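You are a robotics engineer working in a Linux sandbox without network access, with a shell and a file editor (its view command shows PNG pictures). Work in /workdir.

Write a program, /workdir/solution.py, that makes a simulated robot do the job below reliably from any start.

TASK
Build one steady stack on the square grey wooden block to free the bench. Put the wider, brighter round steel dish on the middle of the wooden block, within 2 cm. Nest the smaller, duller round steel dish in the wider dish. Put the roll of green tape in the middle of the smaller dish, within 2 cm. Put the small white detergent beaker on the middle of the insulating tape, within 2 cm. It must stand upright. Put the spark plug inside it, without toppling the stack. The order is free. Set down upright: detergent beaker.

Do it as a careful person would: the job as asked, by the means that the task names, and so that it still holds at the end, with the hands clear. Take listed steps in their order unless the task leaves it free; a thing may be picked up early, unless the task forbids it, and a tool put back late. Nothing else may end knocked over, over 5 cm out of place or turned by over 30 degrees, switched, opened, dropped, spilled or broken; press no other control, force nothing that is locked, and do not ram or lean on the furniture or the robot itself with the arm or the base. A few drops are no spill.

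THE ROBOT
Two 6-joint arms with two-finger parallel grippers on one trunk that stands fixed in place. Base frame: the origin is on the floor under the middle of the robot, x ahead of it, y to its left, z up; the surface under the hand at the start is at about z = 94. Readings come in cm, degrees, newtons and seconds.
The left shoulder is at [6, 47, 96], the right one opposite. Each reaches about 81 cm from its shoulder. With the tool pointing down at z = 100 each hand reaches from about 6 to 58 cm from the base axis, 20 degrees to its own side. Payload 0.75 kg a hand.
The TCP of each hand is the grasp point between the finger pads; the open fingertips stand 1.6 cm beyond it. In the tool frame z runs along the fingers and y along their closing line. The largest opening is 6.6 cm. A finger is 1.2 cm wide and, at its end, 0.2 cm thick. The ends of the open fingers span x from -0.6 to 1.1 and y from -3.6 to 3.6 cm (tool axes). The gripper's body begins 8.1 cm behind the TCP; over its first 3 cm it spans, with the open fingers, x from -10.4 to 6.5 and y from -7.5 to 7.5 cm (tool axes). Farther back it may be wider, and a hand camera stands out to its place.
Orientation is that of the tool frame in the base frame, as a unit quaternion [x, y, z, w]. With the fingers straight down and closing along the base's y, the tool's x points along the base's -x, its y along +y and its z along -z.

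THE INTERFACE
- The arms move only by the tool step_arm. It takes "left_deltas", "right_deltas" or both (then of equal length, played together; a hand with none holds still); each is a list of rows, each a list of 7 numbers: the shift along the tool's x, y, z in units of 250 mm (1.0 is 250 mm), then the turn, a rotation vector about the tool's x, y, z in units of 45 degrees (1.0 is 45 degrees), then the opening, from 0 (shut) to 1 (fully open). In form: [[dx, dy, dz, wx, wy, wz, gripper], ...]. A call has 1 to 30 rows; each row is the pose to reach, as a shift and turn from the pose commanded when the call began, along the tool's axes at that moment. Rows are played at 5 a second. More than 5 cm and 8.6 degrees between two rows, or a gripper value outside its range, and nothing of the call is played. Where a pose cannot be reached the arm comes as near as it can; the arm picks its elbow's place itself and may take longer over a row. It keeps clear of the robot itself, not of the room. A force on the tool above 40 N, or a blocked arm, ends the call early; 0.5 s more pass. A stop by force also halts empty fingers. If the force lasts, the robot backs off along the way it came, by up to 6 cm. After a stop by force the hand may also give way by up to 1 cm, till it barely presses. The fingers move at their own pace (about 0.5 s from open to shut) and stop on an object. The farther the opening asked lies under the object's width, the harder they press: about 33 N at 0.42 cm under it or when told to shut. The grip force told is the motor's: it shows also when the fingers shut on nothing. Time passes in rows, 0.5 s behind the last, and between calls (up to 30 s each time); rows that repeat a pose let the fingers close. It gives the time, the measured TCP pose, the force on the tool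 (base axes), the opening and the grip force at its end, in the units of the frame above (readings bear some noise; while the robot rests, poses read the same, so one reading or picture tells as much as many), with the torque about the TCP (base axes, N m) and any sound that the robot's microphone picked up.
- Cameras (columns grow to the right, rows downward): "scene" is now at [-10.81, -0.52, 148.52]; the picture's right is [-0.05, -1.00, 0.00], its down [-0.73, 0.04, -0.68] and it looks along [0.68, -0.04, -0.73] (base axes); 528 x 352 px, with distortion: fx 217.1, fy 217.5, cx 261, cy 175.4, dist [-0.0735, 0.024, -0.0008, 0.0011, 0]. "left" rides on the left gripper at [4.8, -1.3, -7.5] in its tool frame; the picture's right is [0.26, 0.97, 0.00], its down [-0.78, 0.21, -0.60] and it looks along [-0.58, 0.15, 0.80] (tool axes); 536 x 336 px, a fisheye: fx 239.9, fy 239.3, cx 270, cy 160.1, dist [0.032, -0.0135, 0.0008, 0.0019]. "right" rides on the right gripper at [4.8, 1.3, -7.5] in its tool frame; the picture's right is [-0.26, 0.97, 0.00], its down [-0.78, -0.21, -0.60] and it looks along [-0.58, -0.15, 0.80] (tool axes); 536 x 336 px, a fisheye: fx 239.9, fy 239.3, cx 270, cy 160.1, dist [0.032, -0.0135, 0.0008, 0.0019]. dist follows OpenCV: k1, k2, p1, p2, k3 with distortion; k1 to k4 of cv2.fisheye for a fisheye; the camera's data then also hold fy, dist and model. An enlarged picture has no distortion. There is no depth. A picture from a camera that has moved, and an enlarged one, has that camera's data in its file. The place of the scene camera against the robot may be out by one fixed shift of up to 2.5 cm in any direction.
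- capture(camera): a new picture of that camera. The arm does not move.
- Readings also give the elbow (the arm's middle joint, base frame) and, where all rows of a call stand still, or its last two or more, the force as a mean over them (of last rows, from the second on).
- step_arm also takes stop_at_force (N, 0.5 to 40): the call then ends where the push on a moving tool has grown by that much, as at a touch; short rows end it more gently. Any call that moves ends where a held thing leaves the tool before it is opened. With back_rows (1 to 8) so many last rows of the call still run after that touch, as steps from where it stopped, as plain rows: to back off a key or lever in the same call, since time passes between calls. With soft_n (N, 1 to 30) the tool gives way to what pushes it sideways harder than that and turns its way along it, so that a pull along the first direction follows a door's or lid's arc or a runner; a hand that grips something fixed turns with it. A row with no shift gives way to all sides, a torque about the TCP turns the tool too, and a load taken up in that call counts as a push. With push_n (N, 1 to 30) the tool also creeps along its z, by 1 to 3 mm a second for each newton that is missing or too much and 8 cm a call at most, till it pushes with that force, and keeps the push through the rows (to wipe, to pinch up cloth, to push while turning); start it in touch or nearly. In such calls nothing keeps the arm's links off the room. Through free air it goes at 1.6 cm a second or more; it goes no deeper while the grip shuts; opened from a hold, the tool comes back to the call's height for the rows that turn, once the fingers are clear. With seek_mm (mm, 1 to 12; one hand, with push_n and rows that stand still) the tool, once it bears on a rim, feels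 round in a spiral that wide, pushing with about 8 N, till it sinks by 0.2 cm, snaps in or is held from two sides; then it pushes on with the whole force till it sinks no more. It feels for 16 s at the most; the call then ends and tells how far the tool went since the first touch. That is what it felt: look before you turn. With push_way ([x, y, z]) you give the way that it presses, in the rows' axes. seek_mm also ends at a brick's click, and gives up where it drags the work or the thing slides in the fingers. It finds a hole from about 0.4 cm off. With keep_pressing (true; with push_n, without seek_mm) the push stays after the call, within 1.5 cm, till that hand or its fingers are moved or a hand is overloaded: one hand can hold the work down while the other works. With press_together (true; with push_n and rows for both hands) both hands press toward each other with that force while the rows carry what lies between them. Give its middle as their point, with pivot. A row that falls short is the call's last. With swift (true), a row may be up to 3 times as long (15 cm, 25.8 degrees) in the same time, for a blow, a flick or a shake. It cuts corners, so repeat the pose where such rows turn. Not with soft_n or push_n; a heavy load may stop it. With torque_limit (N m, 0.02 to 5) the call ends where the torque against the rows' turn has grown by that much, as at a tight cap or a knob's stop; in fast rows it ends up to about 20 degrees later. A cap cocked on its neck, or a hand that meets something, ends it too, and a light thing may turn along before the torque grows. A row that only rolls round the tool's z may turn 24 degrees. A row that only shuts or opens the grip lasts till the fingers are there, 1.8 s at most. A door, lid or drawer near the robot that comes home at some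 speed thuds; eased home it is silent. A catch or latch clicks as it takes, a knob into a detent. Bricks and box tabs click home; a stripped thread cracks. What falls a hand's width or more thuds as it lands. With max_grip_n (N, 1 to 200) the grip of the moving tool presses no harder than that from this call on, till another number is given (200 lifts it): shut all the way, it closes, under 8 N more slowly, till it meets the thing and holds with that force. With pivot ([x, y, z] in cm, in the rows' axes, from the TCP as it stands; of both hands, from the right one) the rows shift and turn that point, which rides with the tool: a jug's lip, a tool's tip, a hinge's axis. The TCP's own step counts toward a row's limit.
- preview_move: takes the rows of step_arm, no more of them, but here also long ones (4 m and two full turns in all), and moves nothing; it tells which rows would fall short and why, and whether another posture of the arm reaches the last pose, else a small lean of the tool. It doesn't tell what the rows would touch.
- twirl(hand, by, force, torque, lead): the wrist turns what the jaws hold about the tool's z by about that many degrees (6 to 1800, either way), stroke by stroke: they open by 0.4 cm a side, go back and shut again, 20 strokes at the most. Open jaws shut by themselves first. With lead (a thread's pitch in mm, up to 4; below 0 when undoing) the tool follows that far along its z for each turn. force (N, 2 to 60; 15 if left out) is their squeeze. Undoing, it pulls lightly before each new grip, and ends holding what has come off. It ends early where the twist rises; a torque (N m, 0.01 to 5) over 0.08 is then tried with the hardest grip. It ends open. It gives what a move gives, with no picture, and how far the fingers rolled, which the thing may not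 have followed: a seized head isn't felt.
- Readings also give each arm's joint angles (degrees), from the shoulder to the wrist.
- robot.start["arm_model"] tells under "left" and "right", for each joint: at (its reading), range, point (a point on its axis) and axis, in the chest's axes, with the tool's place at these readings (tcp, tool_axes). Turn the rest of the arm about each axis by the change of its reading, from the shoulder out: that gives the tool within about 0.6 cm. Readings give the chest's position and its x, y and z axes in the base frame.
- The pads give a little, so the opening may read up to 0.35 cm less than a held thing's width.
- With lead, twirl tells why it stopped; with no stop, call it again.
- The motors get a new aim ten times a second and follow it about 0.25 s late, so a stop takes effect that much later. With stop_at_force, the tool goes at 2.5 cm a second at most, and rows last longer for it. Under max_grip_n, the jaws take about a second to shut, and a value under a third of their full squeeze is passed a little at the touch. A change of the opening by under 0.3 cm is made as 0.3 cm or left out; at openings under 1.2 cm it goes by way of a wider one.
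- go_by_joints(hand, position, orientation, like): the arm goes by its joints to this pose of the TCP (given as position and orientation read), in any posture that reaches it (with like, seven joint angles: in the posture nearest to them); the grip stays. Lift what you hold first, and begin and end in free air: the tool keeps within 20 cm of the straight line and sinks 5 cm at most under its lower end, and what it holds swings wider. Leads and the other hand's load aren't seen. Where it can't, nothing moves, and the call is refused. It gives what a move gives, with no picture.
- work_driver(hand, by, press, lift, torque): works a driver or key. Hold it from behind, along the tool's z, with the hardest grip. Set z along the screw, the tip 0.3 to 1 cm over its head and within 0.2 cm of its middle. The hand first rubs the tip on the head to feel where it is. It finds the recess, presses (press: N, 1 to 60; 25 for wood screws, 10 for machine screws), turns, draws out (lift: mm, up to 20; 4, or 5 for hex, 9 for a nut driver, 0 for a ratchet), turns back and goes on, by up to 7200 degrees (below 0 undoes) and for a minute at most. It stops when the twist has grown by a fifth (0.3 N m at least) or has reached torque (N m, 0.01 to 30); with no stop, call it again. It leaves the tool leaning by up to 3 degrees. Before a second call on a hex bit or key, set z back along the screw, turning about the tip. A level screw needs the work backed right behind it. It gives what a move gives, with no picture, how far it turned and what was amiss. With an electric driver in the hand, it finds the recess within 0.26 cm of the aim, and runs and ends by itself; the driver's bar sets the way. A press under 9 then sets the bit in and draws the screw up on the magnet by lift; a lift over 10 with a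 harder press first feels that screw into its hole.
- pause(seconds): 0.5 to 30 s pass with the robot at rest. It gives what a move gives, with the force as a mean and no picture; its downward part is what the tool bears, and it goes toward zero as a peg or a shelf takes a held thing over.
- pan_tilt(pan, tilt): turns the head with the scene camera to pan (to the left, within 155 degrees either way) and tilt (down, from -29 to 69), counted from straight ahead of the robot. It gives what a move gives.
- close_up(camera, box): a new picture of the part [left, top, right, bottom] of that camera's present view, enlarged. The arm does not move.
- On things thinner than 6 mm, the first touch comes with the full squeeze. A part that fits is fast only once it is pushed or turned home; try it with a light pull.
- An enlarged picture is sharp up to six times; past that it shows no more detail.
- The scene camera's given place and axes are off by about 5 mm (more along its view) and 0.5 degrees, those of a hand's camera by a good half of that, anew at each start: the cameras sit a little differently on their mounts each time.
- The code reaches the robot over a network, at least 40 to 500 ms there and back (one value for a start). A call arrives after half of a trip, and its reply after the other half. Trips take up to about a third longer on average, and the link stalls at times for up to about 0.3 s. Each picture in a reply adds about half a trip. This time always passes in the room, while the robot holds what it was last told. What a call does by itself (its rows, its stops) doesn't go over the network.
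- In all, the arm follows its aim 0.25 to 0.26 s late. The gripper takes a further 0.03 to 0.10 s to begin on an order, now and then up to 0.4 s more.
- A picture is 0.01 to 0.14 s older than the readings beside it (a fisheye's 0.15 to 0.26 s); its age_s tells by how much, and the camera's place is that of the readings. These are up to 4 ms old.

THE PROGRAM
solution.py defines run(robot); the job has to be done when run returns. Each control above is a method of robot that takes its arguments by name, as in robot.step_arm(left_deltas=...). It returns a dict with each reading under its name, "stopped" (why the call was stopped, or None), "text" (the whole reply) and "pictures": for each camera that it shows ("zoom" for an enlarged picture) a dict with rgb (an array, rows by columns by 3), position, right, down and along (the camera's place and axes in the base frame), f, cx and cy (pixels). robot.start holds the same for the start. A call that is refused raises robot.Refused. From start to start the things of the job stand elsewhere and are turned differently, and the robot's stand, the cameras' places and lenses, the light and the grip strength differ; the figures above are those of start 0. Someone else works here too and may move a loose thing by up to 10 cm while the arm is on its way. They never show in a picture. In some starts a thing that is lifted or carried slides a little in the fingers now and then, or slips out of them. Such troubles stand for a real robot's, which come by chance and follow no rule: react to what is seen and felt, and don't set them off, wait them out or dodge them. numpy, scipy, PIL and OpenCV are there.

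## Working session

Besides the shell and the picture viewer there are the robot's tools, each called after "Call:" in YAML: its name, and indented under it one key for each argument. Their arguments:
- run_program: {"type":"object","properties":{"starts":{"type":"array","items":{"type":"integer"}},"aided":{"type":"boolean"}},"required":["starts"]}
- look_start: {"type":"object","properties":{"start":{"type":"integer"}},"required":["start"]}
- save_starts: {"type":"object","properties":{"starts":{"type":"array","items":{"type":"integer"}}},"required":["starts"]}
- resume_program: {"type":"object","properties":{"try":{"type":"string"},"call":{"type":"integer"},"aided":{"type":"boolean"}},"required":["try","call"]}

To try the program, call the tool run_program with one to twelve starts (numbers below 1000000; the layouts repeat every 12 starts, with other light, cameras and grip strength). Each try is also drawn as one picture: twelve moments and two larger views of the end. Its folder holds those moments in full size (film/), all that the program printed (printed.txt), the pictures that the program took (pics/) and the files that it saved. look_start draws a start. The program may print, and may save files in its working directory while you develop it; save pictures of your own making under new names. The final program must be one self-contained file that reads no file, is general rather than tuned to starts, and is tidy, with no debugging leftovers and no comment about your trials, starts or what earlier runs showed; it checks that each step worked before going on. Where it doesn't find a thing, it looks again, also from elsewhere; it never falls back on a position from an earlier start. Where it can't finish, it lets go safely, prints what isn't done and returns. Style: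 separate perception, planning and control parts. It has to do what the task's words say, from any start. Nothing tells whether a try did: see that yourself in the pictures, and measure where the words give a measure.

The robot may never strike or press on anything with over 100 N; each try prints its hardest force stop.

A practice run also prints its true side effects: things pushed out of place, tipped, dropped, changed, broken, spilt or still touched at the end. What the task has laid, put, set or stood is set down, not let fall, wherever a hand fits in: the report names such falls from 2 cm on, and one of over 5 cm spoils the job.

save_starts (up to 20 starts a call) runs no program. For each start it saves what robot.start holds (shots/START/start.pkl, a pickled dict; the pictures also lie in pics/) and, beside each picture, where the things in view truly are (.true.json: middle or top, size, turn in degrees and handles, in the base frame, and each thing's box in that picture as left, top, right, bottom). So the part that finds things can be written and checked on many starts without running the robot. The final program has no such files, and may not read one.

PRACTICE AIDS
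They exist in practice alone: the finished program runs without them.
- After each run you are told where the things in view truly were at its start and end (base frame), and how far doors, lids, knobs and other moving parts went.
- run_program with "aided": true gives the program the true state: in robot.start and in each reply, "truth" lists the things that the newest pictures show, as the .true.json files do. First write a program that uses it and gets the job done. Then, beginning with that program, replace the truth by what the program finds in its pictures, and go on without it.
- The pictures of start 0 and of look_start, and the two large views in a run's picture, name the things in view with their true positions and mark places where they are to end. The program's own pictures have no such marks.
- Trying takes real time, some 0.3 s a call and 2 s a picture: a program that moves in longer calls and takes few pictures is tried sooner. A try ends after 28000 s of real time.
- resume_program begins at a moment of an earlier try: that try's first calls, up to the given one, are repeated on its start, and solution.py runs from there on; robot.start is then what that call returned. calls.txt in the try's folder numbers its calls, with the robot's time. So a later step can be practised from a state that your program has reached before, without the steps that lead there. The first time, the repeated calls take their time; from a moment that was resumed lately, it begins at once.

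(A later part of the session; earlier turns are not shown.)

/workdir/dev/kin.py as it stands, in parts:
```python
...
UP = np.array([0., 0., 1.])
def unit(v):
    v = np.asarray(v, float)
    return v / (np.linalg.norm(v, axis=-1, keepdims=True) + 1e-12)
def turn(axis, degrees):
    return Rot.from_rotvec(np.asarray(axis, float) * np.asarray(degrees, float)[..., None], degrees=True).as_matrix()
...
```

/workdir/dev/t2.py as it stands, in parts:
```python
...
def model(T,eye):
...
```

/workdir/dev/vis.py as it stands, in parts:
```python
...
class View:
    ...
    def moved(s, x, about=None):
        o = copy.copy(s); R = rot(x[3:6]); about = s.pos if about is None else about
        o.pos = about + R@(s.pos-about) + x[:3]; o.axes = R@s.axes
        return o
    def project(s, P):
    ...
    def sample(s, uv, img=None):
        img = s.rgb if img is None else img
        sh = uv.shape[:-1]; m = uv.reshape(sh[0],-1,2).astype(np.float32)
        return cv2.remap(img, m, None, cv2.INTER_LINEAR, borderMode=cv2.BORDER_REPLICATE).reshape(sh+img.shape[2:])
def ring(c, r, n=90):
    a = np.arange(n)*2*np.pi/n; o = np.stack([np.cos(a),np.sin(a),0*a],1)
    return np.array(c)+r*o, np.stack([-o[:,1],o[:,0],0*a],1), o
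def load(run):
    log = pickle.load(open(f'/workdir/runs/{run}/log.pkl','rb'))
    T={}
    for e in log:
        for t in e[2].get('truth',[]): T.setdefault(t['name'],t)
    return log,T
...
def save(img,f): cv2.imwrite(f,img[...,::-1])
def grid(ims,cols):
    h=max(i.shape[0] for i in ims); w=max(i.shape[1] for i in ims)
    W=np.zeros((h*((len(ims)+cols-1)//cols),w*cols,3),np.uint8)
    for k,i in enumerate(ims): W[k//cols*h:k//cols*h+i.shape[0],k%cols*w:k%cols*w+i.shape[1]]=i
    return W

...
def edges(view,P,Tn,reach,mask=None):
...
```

Call:
run_program:
  starts: [0,1,2,3,4,5,6,7,8,10,11,19]
  aided: true

```text
start 0: the program ran to its end; ended at 12 s after 15 calls; force stops 0; side effects: none; picture: runs/006_start0/film.png
truly, at the start (base frame, cm): steel parts dish middle [31.8, -31.6, 96.1], turned -92.0 degrees; wood offcut middle [30.5, -10.7, 96.5], turned -29.0 degrees; oil dish middle [32.4, 22.2, 95.7], turned 130.0 degrees; insulating tape middle [48.5, -2.8, 94.9], turned -160.0 degrees; beaker of detergent middle [46.7, -12.6, 97.8], turned 141.0 degrees; spark plug middle [39.3, 8.2, 95.2], turned 154.0 degrees; oiling brush middle [51.9, -31.5, 94.7], turned 90.0 degrees; steel wash tray middle [62.5, -30.5, 97.7], turned -90.0 degrees
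truly, at the end (base frame, cm): steel parts dish middle [31.8, -31.6, 96.1], turned -92.0 degrees; wood offcut middle [30.5, -10.7, 96.5], turned -29.0 degrees; oil dish middle [32.4, 22.2, 95.7], turned 130.0 degrees; insulating tape middle [48.5, -2.8, 94.9], turned -160.0 degrees; beaker of detergent middle [46.7, -12.6, 97.8], turned 141.0 degrees; spark plug middle [39.3, 8.2, 95.2], turned 154.0 degrees; oiling brush middle [51.9, -31.5, 94.7], turned 90.0 degrees; empty clutch basket middle [59.0, -51.5, 96.6], turned -90.0 degrees; cork-lined clutch plate middle [58.0, -64.0, 94.2], turned -60.0 degrees; steel wash tray middle [62.5, -30.5, 97.7], turned -90.0 degrees

start 1: the program ran to its end; ended at 8 s after 15 calls; force stops 0; side effects: none; picture: runs/006_start1/film.png
truly, at the start (base frame, cm): steel parts dish middle [40.1, -12.3, 96.1], turned -167.0 degrees; wood offcut middle [37.8, 21.5, 96.5], turned -174.0 degrees; oil dish middle [42.6, 38.5, 95.7], turned 113.0 degrees; insulating tape middle [50.1, 17.0, 94.9], turned -9.0 degrees; beaker of detergent middle [47.4, 6.7, 97.8], turned 86.0 degrees; spark plug middle [54.0, 34.2, 95.2], turned -90.0 degrees; plastic water pitcher middle [42.5, -71.5, 103.3], turned 0.0 degrees; cork-lined clutch plate middle [63.0, -39.0, 94.2], turned -60.0 degrees; cork-lined clutch plate middle [64.0, -50.5, 94.2], turned -78.0 degrees; empty clutch basket middle [64.0, -26.5, 96.6], turned -90.0 degrees
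truly, at the end (base frame, cm): steel parts dish middle [40.1, -12.3, 96.1], turned -167.0 degrees; wood offcut middle [37.8, 21.5, 96.5], turned -174.0 degrees; oil dish middle [42.6, 38.5, 95.7], turned 113.0 degrees; insulating tape middle [50.1, 17.0, 94.9], turned -9.0 degrees; beaker of detergent middle [47.4, 6.7, 97.8], turned 86.0 degrees; spark plug middle [54.0, 34.2, 95.2], turned -90.0 degrees; plastic water pitcher middle [42.5, -71.5, 103.3], turned 0.0 degrees; cork-lined clutch plate middle [63.0, -39.0, 94.2], turned -60.0 degrees; cork-lined clutch plate middle [64.0, -50.5, 94.2], turned -78.0 degrees; empty clutch basket middle [64.0, -26.5, 96.6], turned -90.0 degrees

start 2: the program ran to its end; ended at 10 s after 15 calls; force stops 0; side effects: none; picture: runs/006_start2/film.png
truly, at the start (base frame, cm): steel parts dish middle [35.8, -49.8, 96.1], turned 42.0 degrees; wood offcut middle [31.6, -19.0, 96.5], turned 37.0 degrees; oil dish middle [39.5, 4.2, 95.7], turned 150.0 degrees; insulating tape middle [45.3, -22.5, 94.9], turned 96.0 degrees; beaker of detergent middle [45.9, -30.8, 97.8], turned -94.0 degrees; spark plug middle [46.5, -10.9, 95.2], turned 104.0 degrees; oiling brush middle [51.9, -51.5, 94.7], turned 90.0 degrees
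truly, at the end (base frame, cm): steel parts dish middle [35.8, -49.8, 96.1], turned 42.0 degrees; wood offcut middle [31.6, -19.0, 96.5], turned 37.0 degrees; oil dish middle [39.5, 4.2, 95.7], turned 150.0 degrees; insulating tape middle [45.3, -22.5, 94.9], turned 96.0 degrees; beaker of detergent middle [45.9, -30.8, 97.8], turned -94.0 degrees; spark plug middle [46.5, -10.9, 95.2], turned 104.0 degrees; oiling brush middle [51.9, -51.5, 94.7], turned 90.0 degrees; steel wash tray middle [62.5, -50.5, 97.7], turned -90.0 degrees; empty clutch basket middle [59.0, -71.5, 96.6], turned -90.0 degrees

start 3: the program ran to its end; ended at 8 s after 15 calls; force stops 0; side effects: none; picture: runs/006_start3/film.png
truly, at the start (base frame, cm): steel parts dish middle [42.9, -12.0, 96.1], turned -17.0 degrees; wood offcut middle [40.3, 12.6, 96.5], turned -10.0 degrees; oil dish middle [48.4, 38.9, 95.7], turned -157.0 degrees; insulating tape middle [54.1, 24.5, 94.9], turned -108.0 degrees; beaker of detergent middle [54.5, 13.7, 97.8], turned 98.0 degrees; spark plug middle [59.0, 34.2, 95.2], turned -90.0 degrees; plastic water pitcher middle [47.5, -71.5, 103.3], turned 0.0 degrees; cork-lined clutch plate middle [68.0, -39.0, 94.2], turned -60.0 degrees; cork-lined clutch plate middle [69.0, -50.5, 94.2], turned -78.0 degrees
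truly, at the end (base frame, cm): steel parts dish middle [42.9, -12.0, 96.1], turned -17.0 degrees; wood offcut middle [40.3, 12.6, 96.5], turned -10.0 degrees; oil dish middle [48.4, 38.9, 95.7], turned -157.0 degrees; insulating tape middle [54.1, 24.5, 94.9], turned -108.0 degrees; beaker of detergent middle [54.5, 13.7, 97.8], turned 98.0 degrees; spark plug middle [59.0, 34.2, 95.2], turned -90.0 degrees; plastic water pitcher middle [47.5, -71.5, 103.3], turned 0.0 degrees; cork-lined clutch plate middle [68.0, -39.0, 94.2], turned -60.0 degrees; cork-lined clutch plate middle [69.0, -50.5, 94.2], turned -78.0 degrees

start 4: the program ran to its end; ended at 5 s after 15 calls; force stops 0; side effects: none; picture: runs/006_start4/film.png
truly, at the start (base frame, cm): steel parts dish middle [38.2, -9.8, 96.1], turned 135.0 degrees; wood offcut middle [36.2, 11.9, 96.5], turned 13.0 degrees; oil dish middle [36.7, 33.1, 95.7], turned 98.0 degrees; insulating tape middle [49.8, 19.9, 94.9], turned 130.0 degrees; beaker of detergent middle [50.7, 7.9, 97.8], turned -122.0 degrees; spark plug middle [50.0, 30.2, 95.2], turned 93.0 degrees; plastic water pitcher middle [42.5, -76.5, 103.3], turned 0.0 degrees; cork-lined clutch plate middle [63.0, -44.0, 94.2], turned -60.0 degrees; cork-lined clutch plate middle [64.0, -55.5, 94.2], turned -78.0 degrees; empty clutch basket middle [64.0, -31.5, 96.6], turned -90.0 degrees
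truly, at the end (base frame, cm): steel parts dish middle [38.2, -9.8, 96.1], turned 135.0 degrees; wood offcut middle [36.2, 11.9, 96.5], turned 13.0 degrees; oil dish middle [36.7, 33.1, 95.7], turned 98.0 degrees; insulating tape middle [49.8, 19.9, 94.9], turned 130.0 degrees; beaker of detergent middle [50.7, 7.9, 97.8], turned -122.0 degrees; spark plug middle [50.0, 30.2, 95.2], turned 93.0 degrees; plastic water pitcher middle [42.5, -76.5, 103.3], turned 0.0 degrees; cork-lined clutch plate middle [63.0, -44.0, 94.2], turned -60.0 degrees; cork-lined clutch plate middle [64.0, -55.5, 94.2], turned -78.0 degrees; empty clutch basket middle [64.0, -31.5, 96.6], turned -90.0 degrees

start 5: the program ran to its end; ended at 9 s after 15 calls; force stops 0; side effects: none; picture: runs/006_start5/film.png
truly, at the start (base frame, cm): steel parts dish middle [39.0, -5.9, 96.1], turned 104.0 degrees; wood offcut middle [34.5, 13.3, 96.5], turned -95.0 degrees; oil dish middle [41.5, 33.3, 95.7], turned 106.0 degrees; insulating tape middle [49.6, 19.7, 94.9], turned 26.0 degrees; beaker of detergent middle [51.8, 9.4, 97.8], turned -57.0 degrees; spark plug middle [54.5, 36.7, 95.2], turned 177.0 degrees; plastic water pitcher middle [42.5, -76.5, 103.3], turned 0.0 degrees; cork-lined clutch plate middle [63.0, -44.0, 94.2], turned -60.0 degrees; cork-lined clutch plate middle [64.0, -55.5, 94.2], turned -78.0 degrees; empty clutch basket middle [64.0, -31.5, 96.6], turned -90.0 degrees
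truly, at the end (base frame, cm): steel parts dish middle [39.0, -5.9, 96.1], turned 104.0 degrees; wood offcut middle [34.5, 13.3, 96.5], turned -95.0 degrees; oil dish middle [41.5, 33.3, 95.7], turned 106.0 degrees; insulating tape middle [49.6, 19.7, 94.9], turned 26.0 degrees; beaker of detergent middle [51.8, 9.4, 97.8], turned -57.0 degrees; spark plug middle [54.5, 36.7, 95.2], turned 177.0 degrees; plastic water pitcher middle [42.5, -76.5, 103.3], turned 0.0 degrees; cork-lined clutch plate middle [63.0, -44.0, 94.2], turned -60.0 degrees; cork-lined clutch plate middle [64.0, -55.5, 94.2], turned -78.0 degrees; empty clutch basket middle [64.0, -31.5, 96.6], turned -90.0 degrees

start 6: the program ran to its end; ended at 7 s after 15 calls; force stops 0; side effects: none; picture: runs/006_start6/film.png
truly, at the start (base frame, cm): steel parts dish middle [37.6, -6.8, 96.1], turned -171.0 degrees; wood offcut middle [34.7, 23.9, 96.5], turned -175.0 degrees; oil dish middle [38.6, 50.9, 95.7], turned -119.0 degrees; insulating tape middle [44.0, 36.8, 94.9], turned 119.0 degrees; beaker of detergent middle [49.5, 18.6, 97.8], turned 151.0 degrees; spark plug middle [54.9, 47.8, 95.2], turned 54.0 degrees; plastic water pitcher middle [42.5, -66.5, 103.3], turned 0.0 degrees; cork-lined clutch plate middle [64.0, -45.5, 94.2], turned -78.0 degrees; cork-lined clutch plate middle [63.0, -34.0, 94.2], turned -60.0 degrees; vice jaw middle [30.0, -88.0, 101.0], slid to 0.0 (shut 0.0, open 8.0); vice screw bar middle [22.5, -88.0, 98.6], turned to 0.0 degrees (shut 0.0, open 200.0)
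truly, at the end (base frame, cm): steel parts dish middle [37.6, -6.8, 96.1], turned -171.0 degrees; wood offcut middle [34.7, 23.9, 96.5], turned -175.0 degrees; oil dish middle [38.6, 50.9, 95.7], turned -119.0 degrees; insulating tape middle [44.0, 36.8, 94.9], turned 119.0 degrees; beaker of detergent middle [49.5, 18.6, 97.8], turned 151.0 degrees; spark plug middle [54.9, 47.8, 95.2], turned 54.0 degrees; plastic water pitcher middle [42.5, -66.5, 103.3], turned 0.0 degrees; cork-lined clutch plate middle [64.0, -45.5, 94.2], turned -78.0 degrees; cork-lined clutch plate middle [63.0, -34.0, 94.2], turned -60.0 degrees; vice jaw middle [30.0, -88.0, 101.0], slid to 0.0 (shut 0.0, open 8.0); vice screw bar middle [22.5, -88.0, 98.6], turned to 0.0 degrees (shut 0.0, open 200.0)
truly, parts that move: vice jaw slides from 0 (shut) to 80 (open) mm: 0 at the start, 0 to 0 on the way, 0 at the end; vice screw bar turns from 0 (shut) to 200 (open) degrees: 0 at the start, 0 to 0 on the way, 0 at the end

start 7: the program ran to its end; ended at 4 s after 15 calls; force stops 0; side effects: none; picture: runs/006_start7/film.png
truly, at the start (base frame, cm): steel parts dish middle [60.8, 39.2, 96.1], turned 129.0 degrees; wood offcut middle [28.3, 56.4, 96.5], turned -50.0 degrees; oil dish middle [16.1, 80.4, 95.7], turned -141.0 degrees; insulating tape middle [41.7, 65.8, 94.9], turned 61.0 degrees; beaker of detergent middle [49.5, 60.8, 97.8], turned -45.0 degrees; spark plug middle [35.0, 74.4, 95.2], turned -54.0 degrees
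truly, at the end (base frame, cm): steel parts dish middle [60.8, 39.2, 96.1], turned 129.0 degrees; wood offcut middle [28.3, 56.4, 96.5], turned -50.0 degrees; oil dish middle [16.1, 80.4, 95.7], turned -141.0 degrees; insulating tape middle [41.7, 65.8, 94.9], turned 61.0 degrees; beaker of detergent middle [49.5, 60.8, 97.8], turned -45.0 degrees; spark plug middle [35.0, 74.4, 95.2], turned -54.0 degrees; oiling brush middle [66.0, 49.8, 94.7], turned 135.0 degrees

start 8: the program ran to its end; ended at 7 s after 15 calls; force stops 0; side effects: none; picture: runs/006_start8/film.png
truly, at the start (base frame, cm): steel parts dish middle [44.1, -6.1, 96.1], turned 173.0 degrees; wood offcut middle [35.1, 17.1, 96.5], turned 111.0 degrees; oil dish middle [35.9, 40.1, 95.7], turned -66.0 degrees; insulating tape middle [50.7, 22.3, 94.9], turned 36.0 degrees; beaker of detergent middle [53.7, 11.6, 97.8], turned -139.0 degrees; spark plug middle [48.5, 34.9, 95.2], turned -73.0 degrees; plastic water pitcher middle [42.5, -71.5, 103.3], turned 0.0 degrees; cork-lined clutch plate middle [63.0, -39.0, 94.2], turned -60.0 degrees; cork-lined clutch plate middle [64.0, -50.5, 94.2], turned -78.0 degrees; empty clutch basket middle [64.0, -26.5, 96.6], turned -90.0 degrees
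truly, at the end (base frame, cm): steel parts dish middle [44.1, -6.1, 96.1], turned 173.0 degrees; wood offcut middle [35.1, 17.1, 96.5], turned 111.0 degrees; oil dish middle [35.9, 40.1, 95.7], turned -66.0 degrees; insulating tape middle [50.7, 22.3, 94.9], turned 36.0 degrees; beaker of detergent middle [53.7, 11.6, 97.8], turned -139.0 degrees; spark plug middle [48.5, 34.9, 95.2], turned -73.0 degrees; plastic water pitcher middle [42.5, -71.5, 103.3], turned 0.0 degrees; cork-lined clutch plate middle [63.0, -39.0, 94.2], turned -60.0 degrees; cork-lined clutch plate middle [64.0, -50.5, 94.2], turned -78.0 degrees; empty clutch basket middle [64.0, -26.5, 96.6], turned -90.0 degrees

start 10: the program ran to its end; ended at 5 s after 15 calls; force stops 0; side effects: none; picture: runs/006_start10/film.png
truly, at the start (base frame, cm): steel parts dish middle [43.5, -13.1, 96.1], turned -37.0 degrees; wood offcut middle [35.8, 29.0, 96.5], turned 35.0 degrees; oil dish middle [36.6, 47.7, 95.7], turned 20.0 degrees; insulating tape middle [52.5, 24.5, 94.9], turned -167.0 degrees; beaker of detergent middle [42.3, 3.7, 97.8], turned -140.0 degrees; spark plug middle [54.8, 32.3, 95.2], turned 33.0 degrees; plastic water pitcher middle [42.5, -71.5, 103.3], turned 0.0 degrees; cork-lined clutch plate middle [63.0, -39.0, 94.2], turned -60.0 degrees; cork-lined clutch plate middle [64.0, -50.5, 94.2], turned -78.0 degrees; empty clutch basket middle [64.0, -26.5, 96.6], turned -90.0 degrees
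truly, at the end (base frame, cm): steel parts dish middle [43.5, -13.1, 96.1], turned -37.0 degrees; wood offcut middle [35.8, 29.0, 96.5], turned 35.0 degrees; oil dish middle [36.6, 47.7, 95.7], turned 20.0 degrees; insulating tape middle [52.5, 24.5, 94.9], turned -167.0 degrees; beaker of detergent middle [42.3, 3.7, 97.8], turned -140.0 degrees; spark plug middle [54.8, 32.3, 95.2], turned 33.0 degrees; plastic water pitcher middle [42.5, -71.5, 103.3], turned 0.0 degrees; cork-lined clutch plate middle [63.0, -39.0, 94.2], turned -60.0 degrees; cork-lined clutch plate middle [64.0, -50.5, 94.2], turned -78.0 degrees; empty clutch basket middle [64.0, -26.5, 96.6], turned -90.0 degrees

start 11: the program ran to its end; ended at 6 s after 15 calls; force stops 0; side effects: none; picture: runs/006_start11/film.png
truly, at the start (base frame, cm): steel parts dish middle [35.5, -1.3, 96.1], turned 95.0 degrees; wood offcut middle [39.3, 19.1, 96.5], turned -174.0 degrees; oil dish middle [45.2, 46.2, 95.7], turned -3.0 degrees; insulating tape middle [52.5, 14.8, 94.9], turned 9.0 degrees; beaker of detergent middle [48.2, 5.6, 97.8], turned 81.0 degrees; spark plug middle [43.5, 34.1, 95.2], turned -177.0 degrees; plastic water pitcher middle [42.5, -71.5, 103.3], turned 0.0 degrees; cork-lined clutch plate middle [63.0, -39.0, 94.2], turned -60.0 degrees; cork-lined clutch plate middle [64.0, -50.5, 94.2], turned -78.0 degrees; empty clutch basket middle [64.0, -26.5, 96.6], turned -90.0 degrees
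truly, at the end (base frame, cm): steel parts dish middle [35.5, -1.3, 96.1], turned 95.0 degrees; wood offcut middle [39.3, 19.1, 96.5], turned -174.0 degrees; oil dish middle [45.2, 46.2, 95.7], turned -3.0 degrees; insulating tape middle [52.5, 14.8, 94.9], turned 9.0 degrees; beaker of detergent middle [48.2, 5.6, 97.8], turned 81.0 degrees; spark plug middle [43.5, 34.1, 95.2], turned -177.0 degrees; plastic water pitcher middle [42.5, -71.5, 103.3], turned 0.0 degrees; cork-lined clutch plate middle [63.0, -39.0, 94.2], turned -60.0 degrees; cork-lined clutch plate middle [64.0, -50.5, 94.2], turned -78.0 degrees; empty clutch basket middle [64.0, -26.5, 96.6], turned -90.0 degrees

start 19: the program ran to its end; ended at 4 s after 15 calls; force stops 0; side effects: none; picture: runs/006_start19/film.png
truly, at the start (base frame, cm): steel parts dish middle [60.8, 39.2, 96.1], turned 129.0 degrees; wood offcut middle [28.3, 56.4, 96.5], turned -50.0 degrees; oil dish middle [16.1, 80.4, 95.7], turned -141.0 degrees; insulating tape middle [41.7, 65.8, 94.9], turned 61.0 degrees; beaker of detergent middle [49.5, 60.8, 97.8], turned -45.0 degrees; spark plug middle [35.0, 74.4, 95.2], turned -54.0 degrees
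truly, at the end (base frame, cm): steel parts dish middle [60.8, 39.2, 96.1], turned 129.0 degrees; wood offcut middle [28.3, 56.4, 96.5], turned -50.0 degrees; oil dish middle [16.1, 80.4, 95.7], turned -141.0 degrees; insulating tape middle [41.7, 65.8, 94.9], turned 61.0 degrees; beaker of detergent middle [49.5, 60.8, 97.8], turned -45.0 degrees; spark plug middle [35.0, 74.4, 95.2], turned -54.0 degrees; oiling brush middle [66.0, 49.8, 94.7], turned 135.0 degrees
```

```bash
cd /workdir/dev
cat > t6.py <<'EOF'
from vis import *
def stitch(pics):
    f=max(p['f'] for p in pics)
    lo=np.min([[-p['cx']/p['f'],-p['cy']/p['f']] for p in pics],0); hi=np.max([[(p['rgb'].shape[1]-1-p['cx'])/p['f'],(p['rgb'].shape[0]-1-p['cy'])/p['f']] for p in pics],0)
    size=tuple(((hi-lo)*f).astype(int)); c=-lo*f
    tot=np.zeros(size[::-1]+(3,),np.float32); wt=np.zeros(size[::-1],np.float32)
    for p in pics:
        k=f/p['f']; M=np.array([[k,0,c[0]-k*p['cx']],[0,k,c[1]-k*p['cy']]])
        h,w=p['rgb'].shape[:2]; ramp=np.outer(np.minimum(np.arange(h),np.arange(h)[::-1]),np.minimum(np.arange(w),np.arange(w)[::-1])).astype(np.float32)
        im=cv2.warpAffine(p['rgb'].astype(np.float32),M,size,flags=cv2.INTER_CUBIC,borderMode=cv2.BORDER_REPLICATE); r=cv2.warpAffine(ramp,M,size)
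        both=(r>0)&(wt>0)
        if both.any():
            g=np.median(tot[both]/wt[both,None],0)/np.median(im[both],0); print(g,end=' '); im*=g
        tot+=im*r[...,None]; wt+=r
    print()
    return dict(pics[0],rgb=np.clip(tot/np.maximum(wt,1e-6)[...,None],0,255).astype(np.uint8),f=f,cx=c[0],cy=c[1])
if __name__=='__main__':
  ims=[]
  for s in [0,3,6,7,10,19]:
    log,T=load(f'006_start{s}')
    Z=[e[2]['pictures']['zoom'] for e in log if e[0]=='close_up']
    v=View(stitch(Z[:6])); print(v.rgb.shape,v.f)
    c=np.array(T['wood offcut']['centre'])
    xx,yy=np.meshgrid(np.arange(75,5,-.2),c[1]+np.arange(50,-60,-.2),indexing='ij')
    ims.append(v.sample(v.project(np.dstack([xx,yy,xx*0+95.2])),v.pic['rgb']))
  save(grid(ims,3),'/tmp/m0.png')
EOF
python3 t6.py
```

```text
[1.04 1.04 1.04] [1.03 1.01 1.02] [1.03 1.03 1.03] [1.03 1.03 1.03] [1.03 1.02 1.02] 
(653, 1490, 3) [579.2 579.2]
[1.06 1.06 1.06] [1.11 1.11 1.12] [1.1  1.11 1.11] [1.11 1.11 1.11] [1.11 1.11 1.11] 
(656, 1497, 3) [622. 622.]
[1.05 1.05 1.05] [1.11 1.11 1.11] [1.11 1.11 1.11] [1.12 1.12 1.12] [1.16 1.16 1.16] 
(658, 1504, 3) [796.5 796.5]
[1.03 1.03 1.02] [1.04 1.04 1.03] [1.04 1.04 1.04] [1.03 1.03 1.03] [1.04 1.04 1.02] 
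(659, 1503, 3) [685. 685.]
[1.06 1.06 1.06] [1.11 1.12 1.12] [1.1  1.11 1.11] [1.11 1.11 1.11] [1.12 1.12 1.12] 
(656, 1497, 3) [620.4 620.4]
[1.02 1.03 1.03] [1.01 1.01 1.01] [1.01 1.01 1.01] [1.   1.01 1.  ] [1.02 1.02 1.02] 
(659, 1505, 3) [761.8 761.8]
```

View /tmp/m0.png

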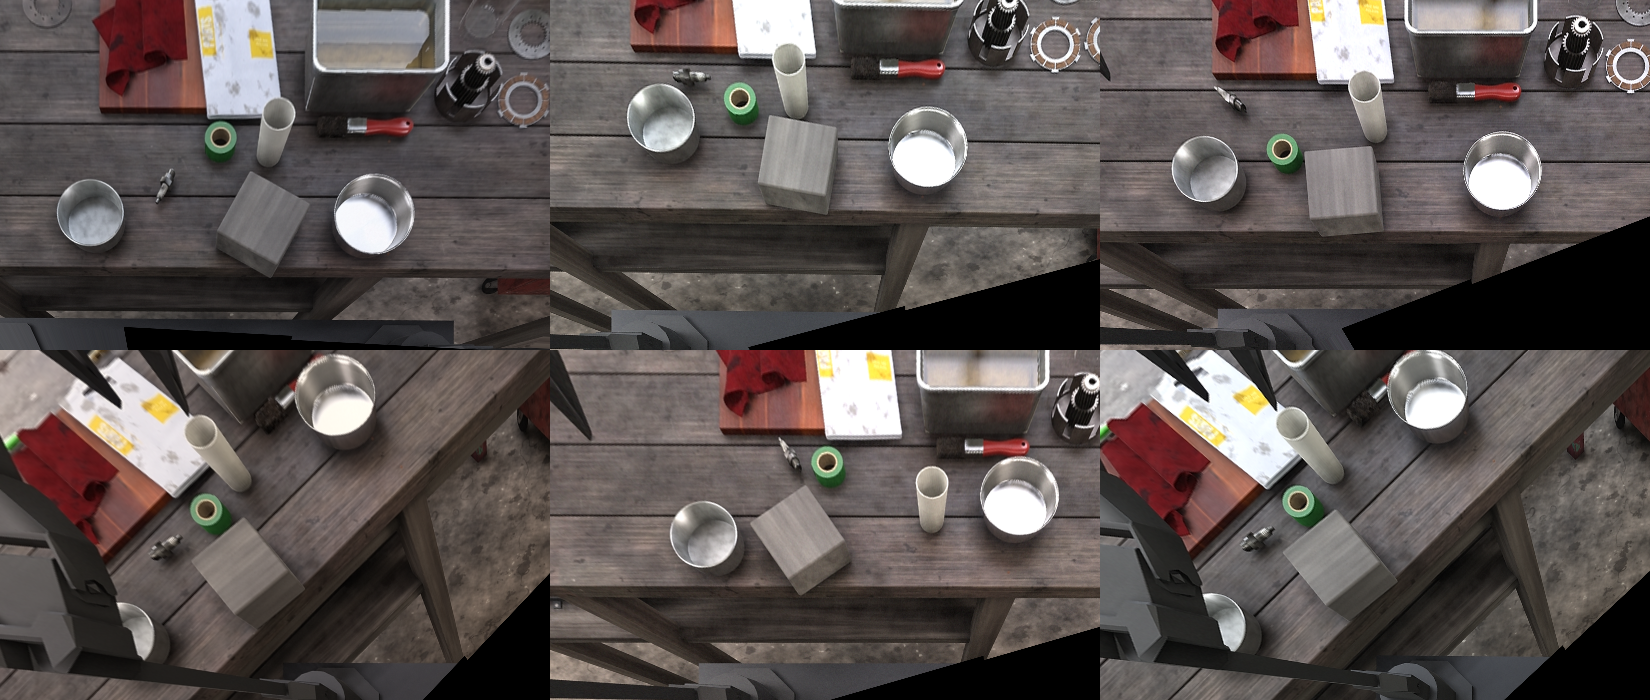

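```bash
cd /workdir/dev; cat > t7.py <<'EOF'
from vis import *
from t2 import model
def reg_scene(Z,T):
    x=np.zeros(6); 
    from scipy.optimize import minimize
    P,Tn=model(T,Z[0].pos)
    G=[]
    for v in Z:
        g=np.sqrt(v.rgb); G.append(np.minimum(np.sqrt((cv2.Sobel(g,-1,1,0)**2+cv2.Sobel(g,-1,0,1)**2).sum(2))/8,.5))
    B=[cv2.GaussianBlur(g,(0,0),4) for g in G]
    def sc(d):
        s=0
        for v,g in zip(Z,B):
            uv=v.project(P-d); ok=(uv>0).all(1)&(uv<v.rgb.shape[1::-1]).all(1); s+=(v.sample(uv[None],g)[0]*ok).sum()
        return s
    best=max((sc(np.array([a,b,0])),a,b) for a in np.arange(-4,4,.25) for b in np.arange(-4,4,.25)); x[:2]=best[1:]
    c=P.mean(0)
    for reach in [14,10,7,5,3,2,2]:
        E=[edges(v.moved(x,c),P,Tn,reach) for v in Z]
        for it in range(3):
            f=lambda x:np.concatenate([((v.moved(x,c).project(P)-e[0])*e[1]).sum(1) for v,e in zip(Z,E)])
            r0=f(x); J=np.stack([(f(x+d*1e-3)-r0)/1e-3 for d in np.eye(6)],1)
            W=np.concatenate([e[2] for e in E])/(1+(r0/(reach*.3))**2); pr=np.diag([.2,.2,.2,3,3,3])*reach
            x=x-np.linalg.solve(J.T@(J*W[:,None])+pr,J.T@(W*r0)+pr@x)
    return [v.moved(x,c) for v in Z],x
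if __name__=='__main__':
  ims=[];pol={1:[],2:[],4:[]}; allZ={}
  for s in [0,1,2,3,4,5,6,8,10,11]:
    log,T=load(f'006_start{s}')
    Z=[View(e[2]['pictures']['zoom']) for e in log if e[0]=='close_up'][6:]
    p0=Z[0].pos; Z,x=reg_scene(Z,T); print(s,x,Z[0].pos-p0); allZ[s]=(Z,T)
    t=T['spark plug']; c=np.array(t['centre']); a=turn([0,0,1],t['yaw'])@[1,0,0]; v=Z[5]
    b=unit(np.cross(a,c-v.pos))
    xx,yy=np.meshgrid(np.arange(-4.5,4.5,.0125),np.arange(-1.8,1.8,.0125))
    im=v.sample(v.project(c+xx[...,None]*a+yy[...,None]*b),v.pic['rgb']); im=(255*(im/255.)**.7).astype(np.uint8).copy()
    for i in np.arange(-4,4.1,.5):
        for j in np.arange(-1.5,1.6,.5): cv2.circle(im,(int((i+4.5)*80),int((j+1.8)*80)),2,(255,0,0) if i%1 else (0,255,0),-1)
    if s in (1,2,3,4,8,6): ims.append(im)
  save(grid(ims,2),'/tmp/m0.png'); pickle.dump(allZ,open('/tmp/allZ.pkl','wb'))
EOF
python3 t7.py
```

```text
0 [ 1.8   1.89 -0.05  0.16  0.5   0.17] [2.24 1.59 0.39]
1 [-0.8  -2.07  0.6   0.09  0.82 -0.46] [-0.16 -1.73  1.35]
2 [ 1.17 -0.4  -0.14  0.2   0.72 -0.1 ] [ 1.86 -0.5   0.56]
3 [ 0.22  0.19 -0.29 -0.17  1.19  0.47] [ 1.43 -0.13  0.96]
4 [-1.55 -0.49  0.24 -0.04  0.06  0.16] [-1.46 -0.61  0.31]
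5 [-0.83 -0.51  0.33  0.26  0.4  -0.03] [-0.48 -0.71  0.64]
6 [-1.01 -0.67  0.61 -0.03  0.53  0.09] [-0.49 -0.72  1.1 ]
8 [-0.03  2.86  0.62  0.68  0.1   0.4 ] [0.17 1.86 0.5 ]
10 [ 0.25  1.02  0.34 -0.15 -0.13 -0.09] [0.11 1.23 0.25]
11 [ 0.24  1.49 -0.16  0.79  0.56  0.05] [0.76 0.72 0.14]
```

View /tmp/m0.png

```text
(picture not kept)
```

```bash
cd /workdir/dev
cat > t8.py <<'EOF'
from vis import *
allZ=pickle.load(open('/tmp/allZ.pkl','rb'))
names=['wood offcut','steel parts dish','oil dish','insulating tape','beaker of detergent','spark plug']
ims=[]
for i,rs,hs in [(1,np.arange(5,8,.02),np.arange(-.5,5,.02)),(2,np.arange(4.5,7.5,.02),np.arange(-.5,5,.02)),(3,np.arange(1,4,.02),np.arange(-.5,5,.02)),(4,np.arange(1,4,.02),np.arange(-.5,8.5,.02))]:
    acc=np.zeros((len(hs),len(rs)))
    for s,(Z,T) in allZ.items():
        v=Z[i]; c=np.array(T[names[i]]['centre']); c[2]=94
        g=np.sqrt(cv2.GaussianBlur(v.pic['rgb'].astype(np.float32),(0,0),.6)); gx=cv2.Sobel(g,-1,1,0)/8; gy=cv2.Sobel(g,-1,0,1)/8
        m=np.sqrt((gx**2+gy**2).sum(2)); th=.5*np.arctan2(2*(gx*gy).sum(2),(gx**2-gy**2).sum(2)); a=m/(m+.4); F=np.dstack([a*np.cos(2*th),a*np.sin(2*th)])
        _,t,o=ring(c,1,72)
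        P=c+rs[None,:,None,None]*o+hs[:,None,None,None]*UP
        uv=v.project(P); tt=unit(v.project(P+.02*t)-uv); n=np.stack([tt[...,1],-tt[...,0]],-1)
        f=v.sample(uv,F); acc+=np.maximum(f[...,0]*(n[...,0]**2-n[...,1]**2)+f[...,1]*2*n[...,0]*n[...,1],0).mean(-1)
    acc/=len(allZ)
    from scipy.ndimage import maximum_filter
    pk=np.argwhere((acc==maximum_filter(acc,7)))
    print(names[i],[(round(float(rs[b]),2),round(float(hs[a]),2),round(float(acc[a,b]),2)) for a,b in sorted(pk,key=lambda p:-acc[tuple(p)])[:8]])
    im=cv2.applyColorMap((np.clip(acc/acc.max(),0,1)*255).astype(np.uint8)[::-1].copy(),cv2.COLORMAP_TURBO)[...,::-1].copy(); im=cv2.resize(im,None,fx=2,fy=2)
    for r in np.arange(np.ceil(rs[0]),rs[-1],.5):
        for h in np.arange(0,hs[-1],.5): cv2.circle(im,(int((r-rs[0])*100),int((hs[-1]-h)*100)),2,(255,255,255),-1)
    ims.append(im)
save(grid(ims,4),'/tmp/m0.png')
EOF
python3 t8.py
```

```text
steel parts dish [(7.38, 4.28, 0.72), (7.14, 3.92, 0.66), (6.36, 1.2, 0.57), (5.58, 1.98, 0.41), (6.52, 0.62, 0.4), (5.8, 0.46, 0.39), (5.38, 1.76, 0.37), (5.0, 1.3, 0.35)]
oil dish [(6.32, 3.5, 0.77), (5.68, 0.42, 0.44), (5.8, 0.12, 0.34), (5.22, 2.36, 0.32), (4.62, 1.78, 0.32), (5.36, 2.48, 0.32), (5.46, 0.66, 0.3), (4.92, -0.36, 0.3)]
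insulating tape [(1.7, 1.9, 0.91), (3.1, 1.9, 0.82), (2.02, 1.9, 0.81), (1.64, 1.54, 0.53), (2.36, 2.56, 0.5), (2.44, 1.22, 0.48), (1.4, 0.3, 0.41), (1.2, 2.38, 0.41)]
beaker of detergent [(2.66, 7.5, 0.81), (2.78, 7.36, 0.72), (2.88, 7.46, 0.71), (2.52, 7.14, 0.45), (2.4, 0.24, 0.44), (1.18, 6.06, 0.3), (1.46, 6.28, 0.3), (1.34, 6.2, 0.3)]
```

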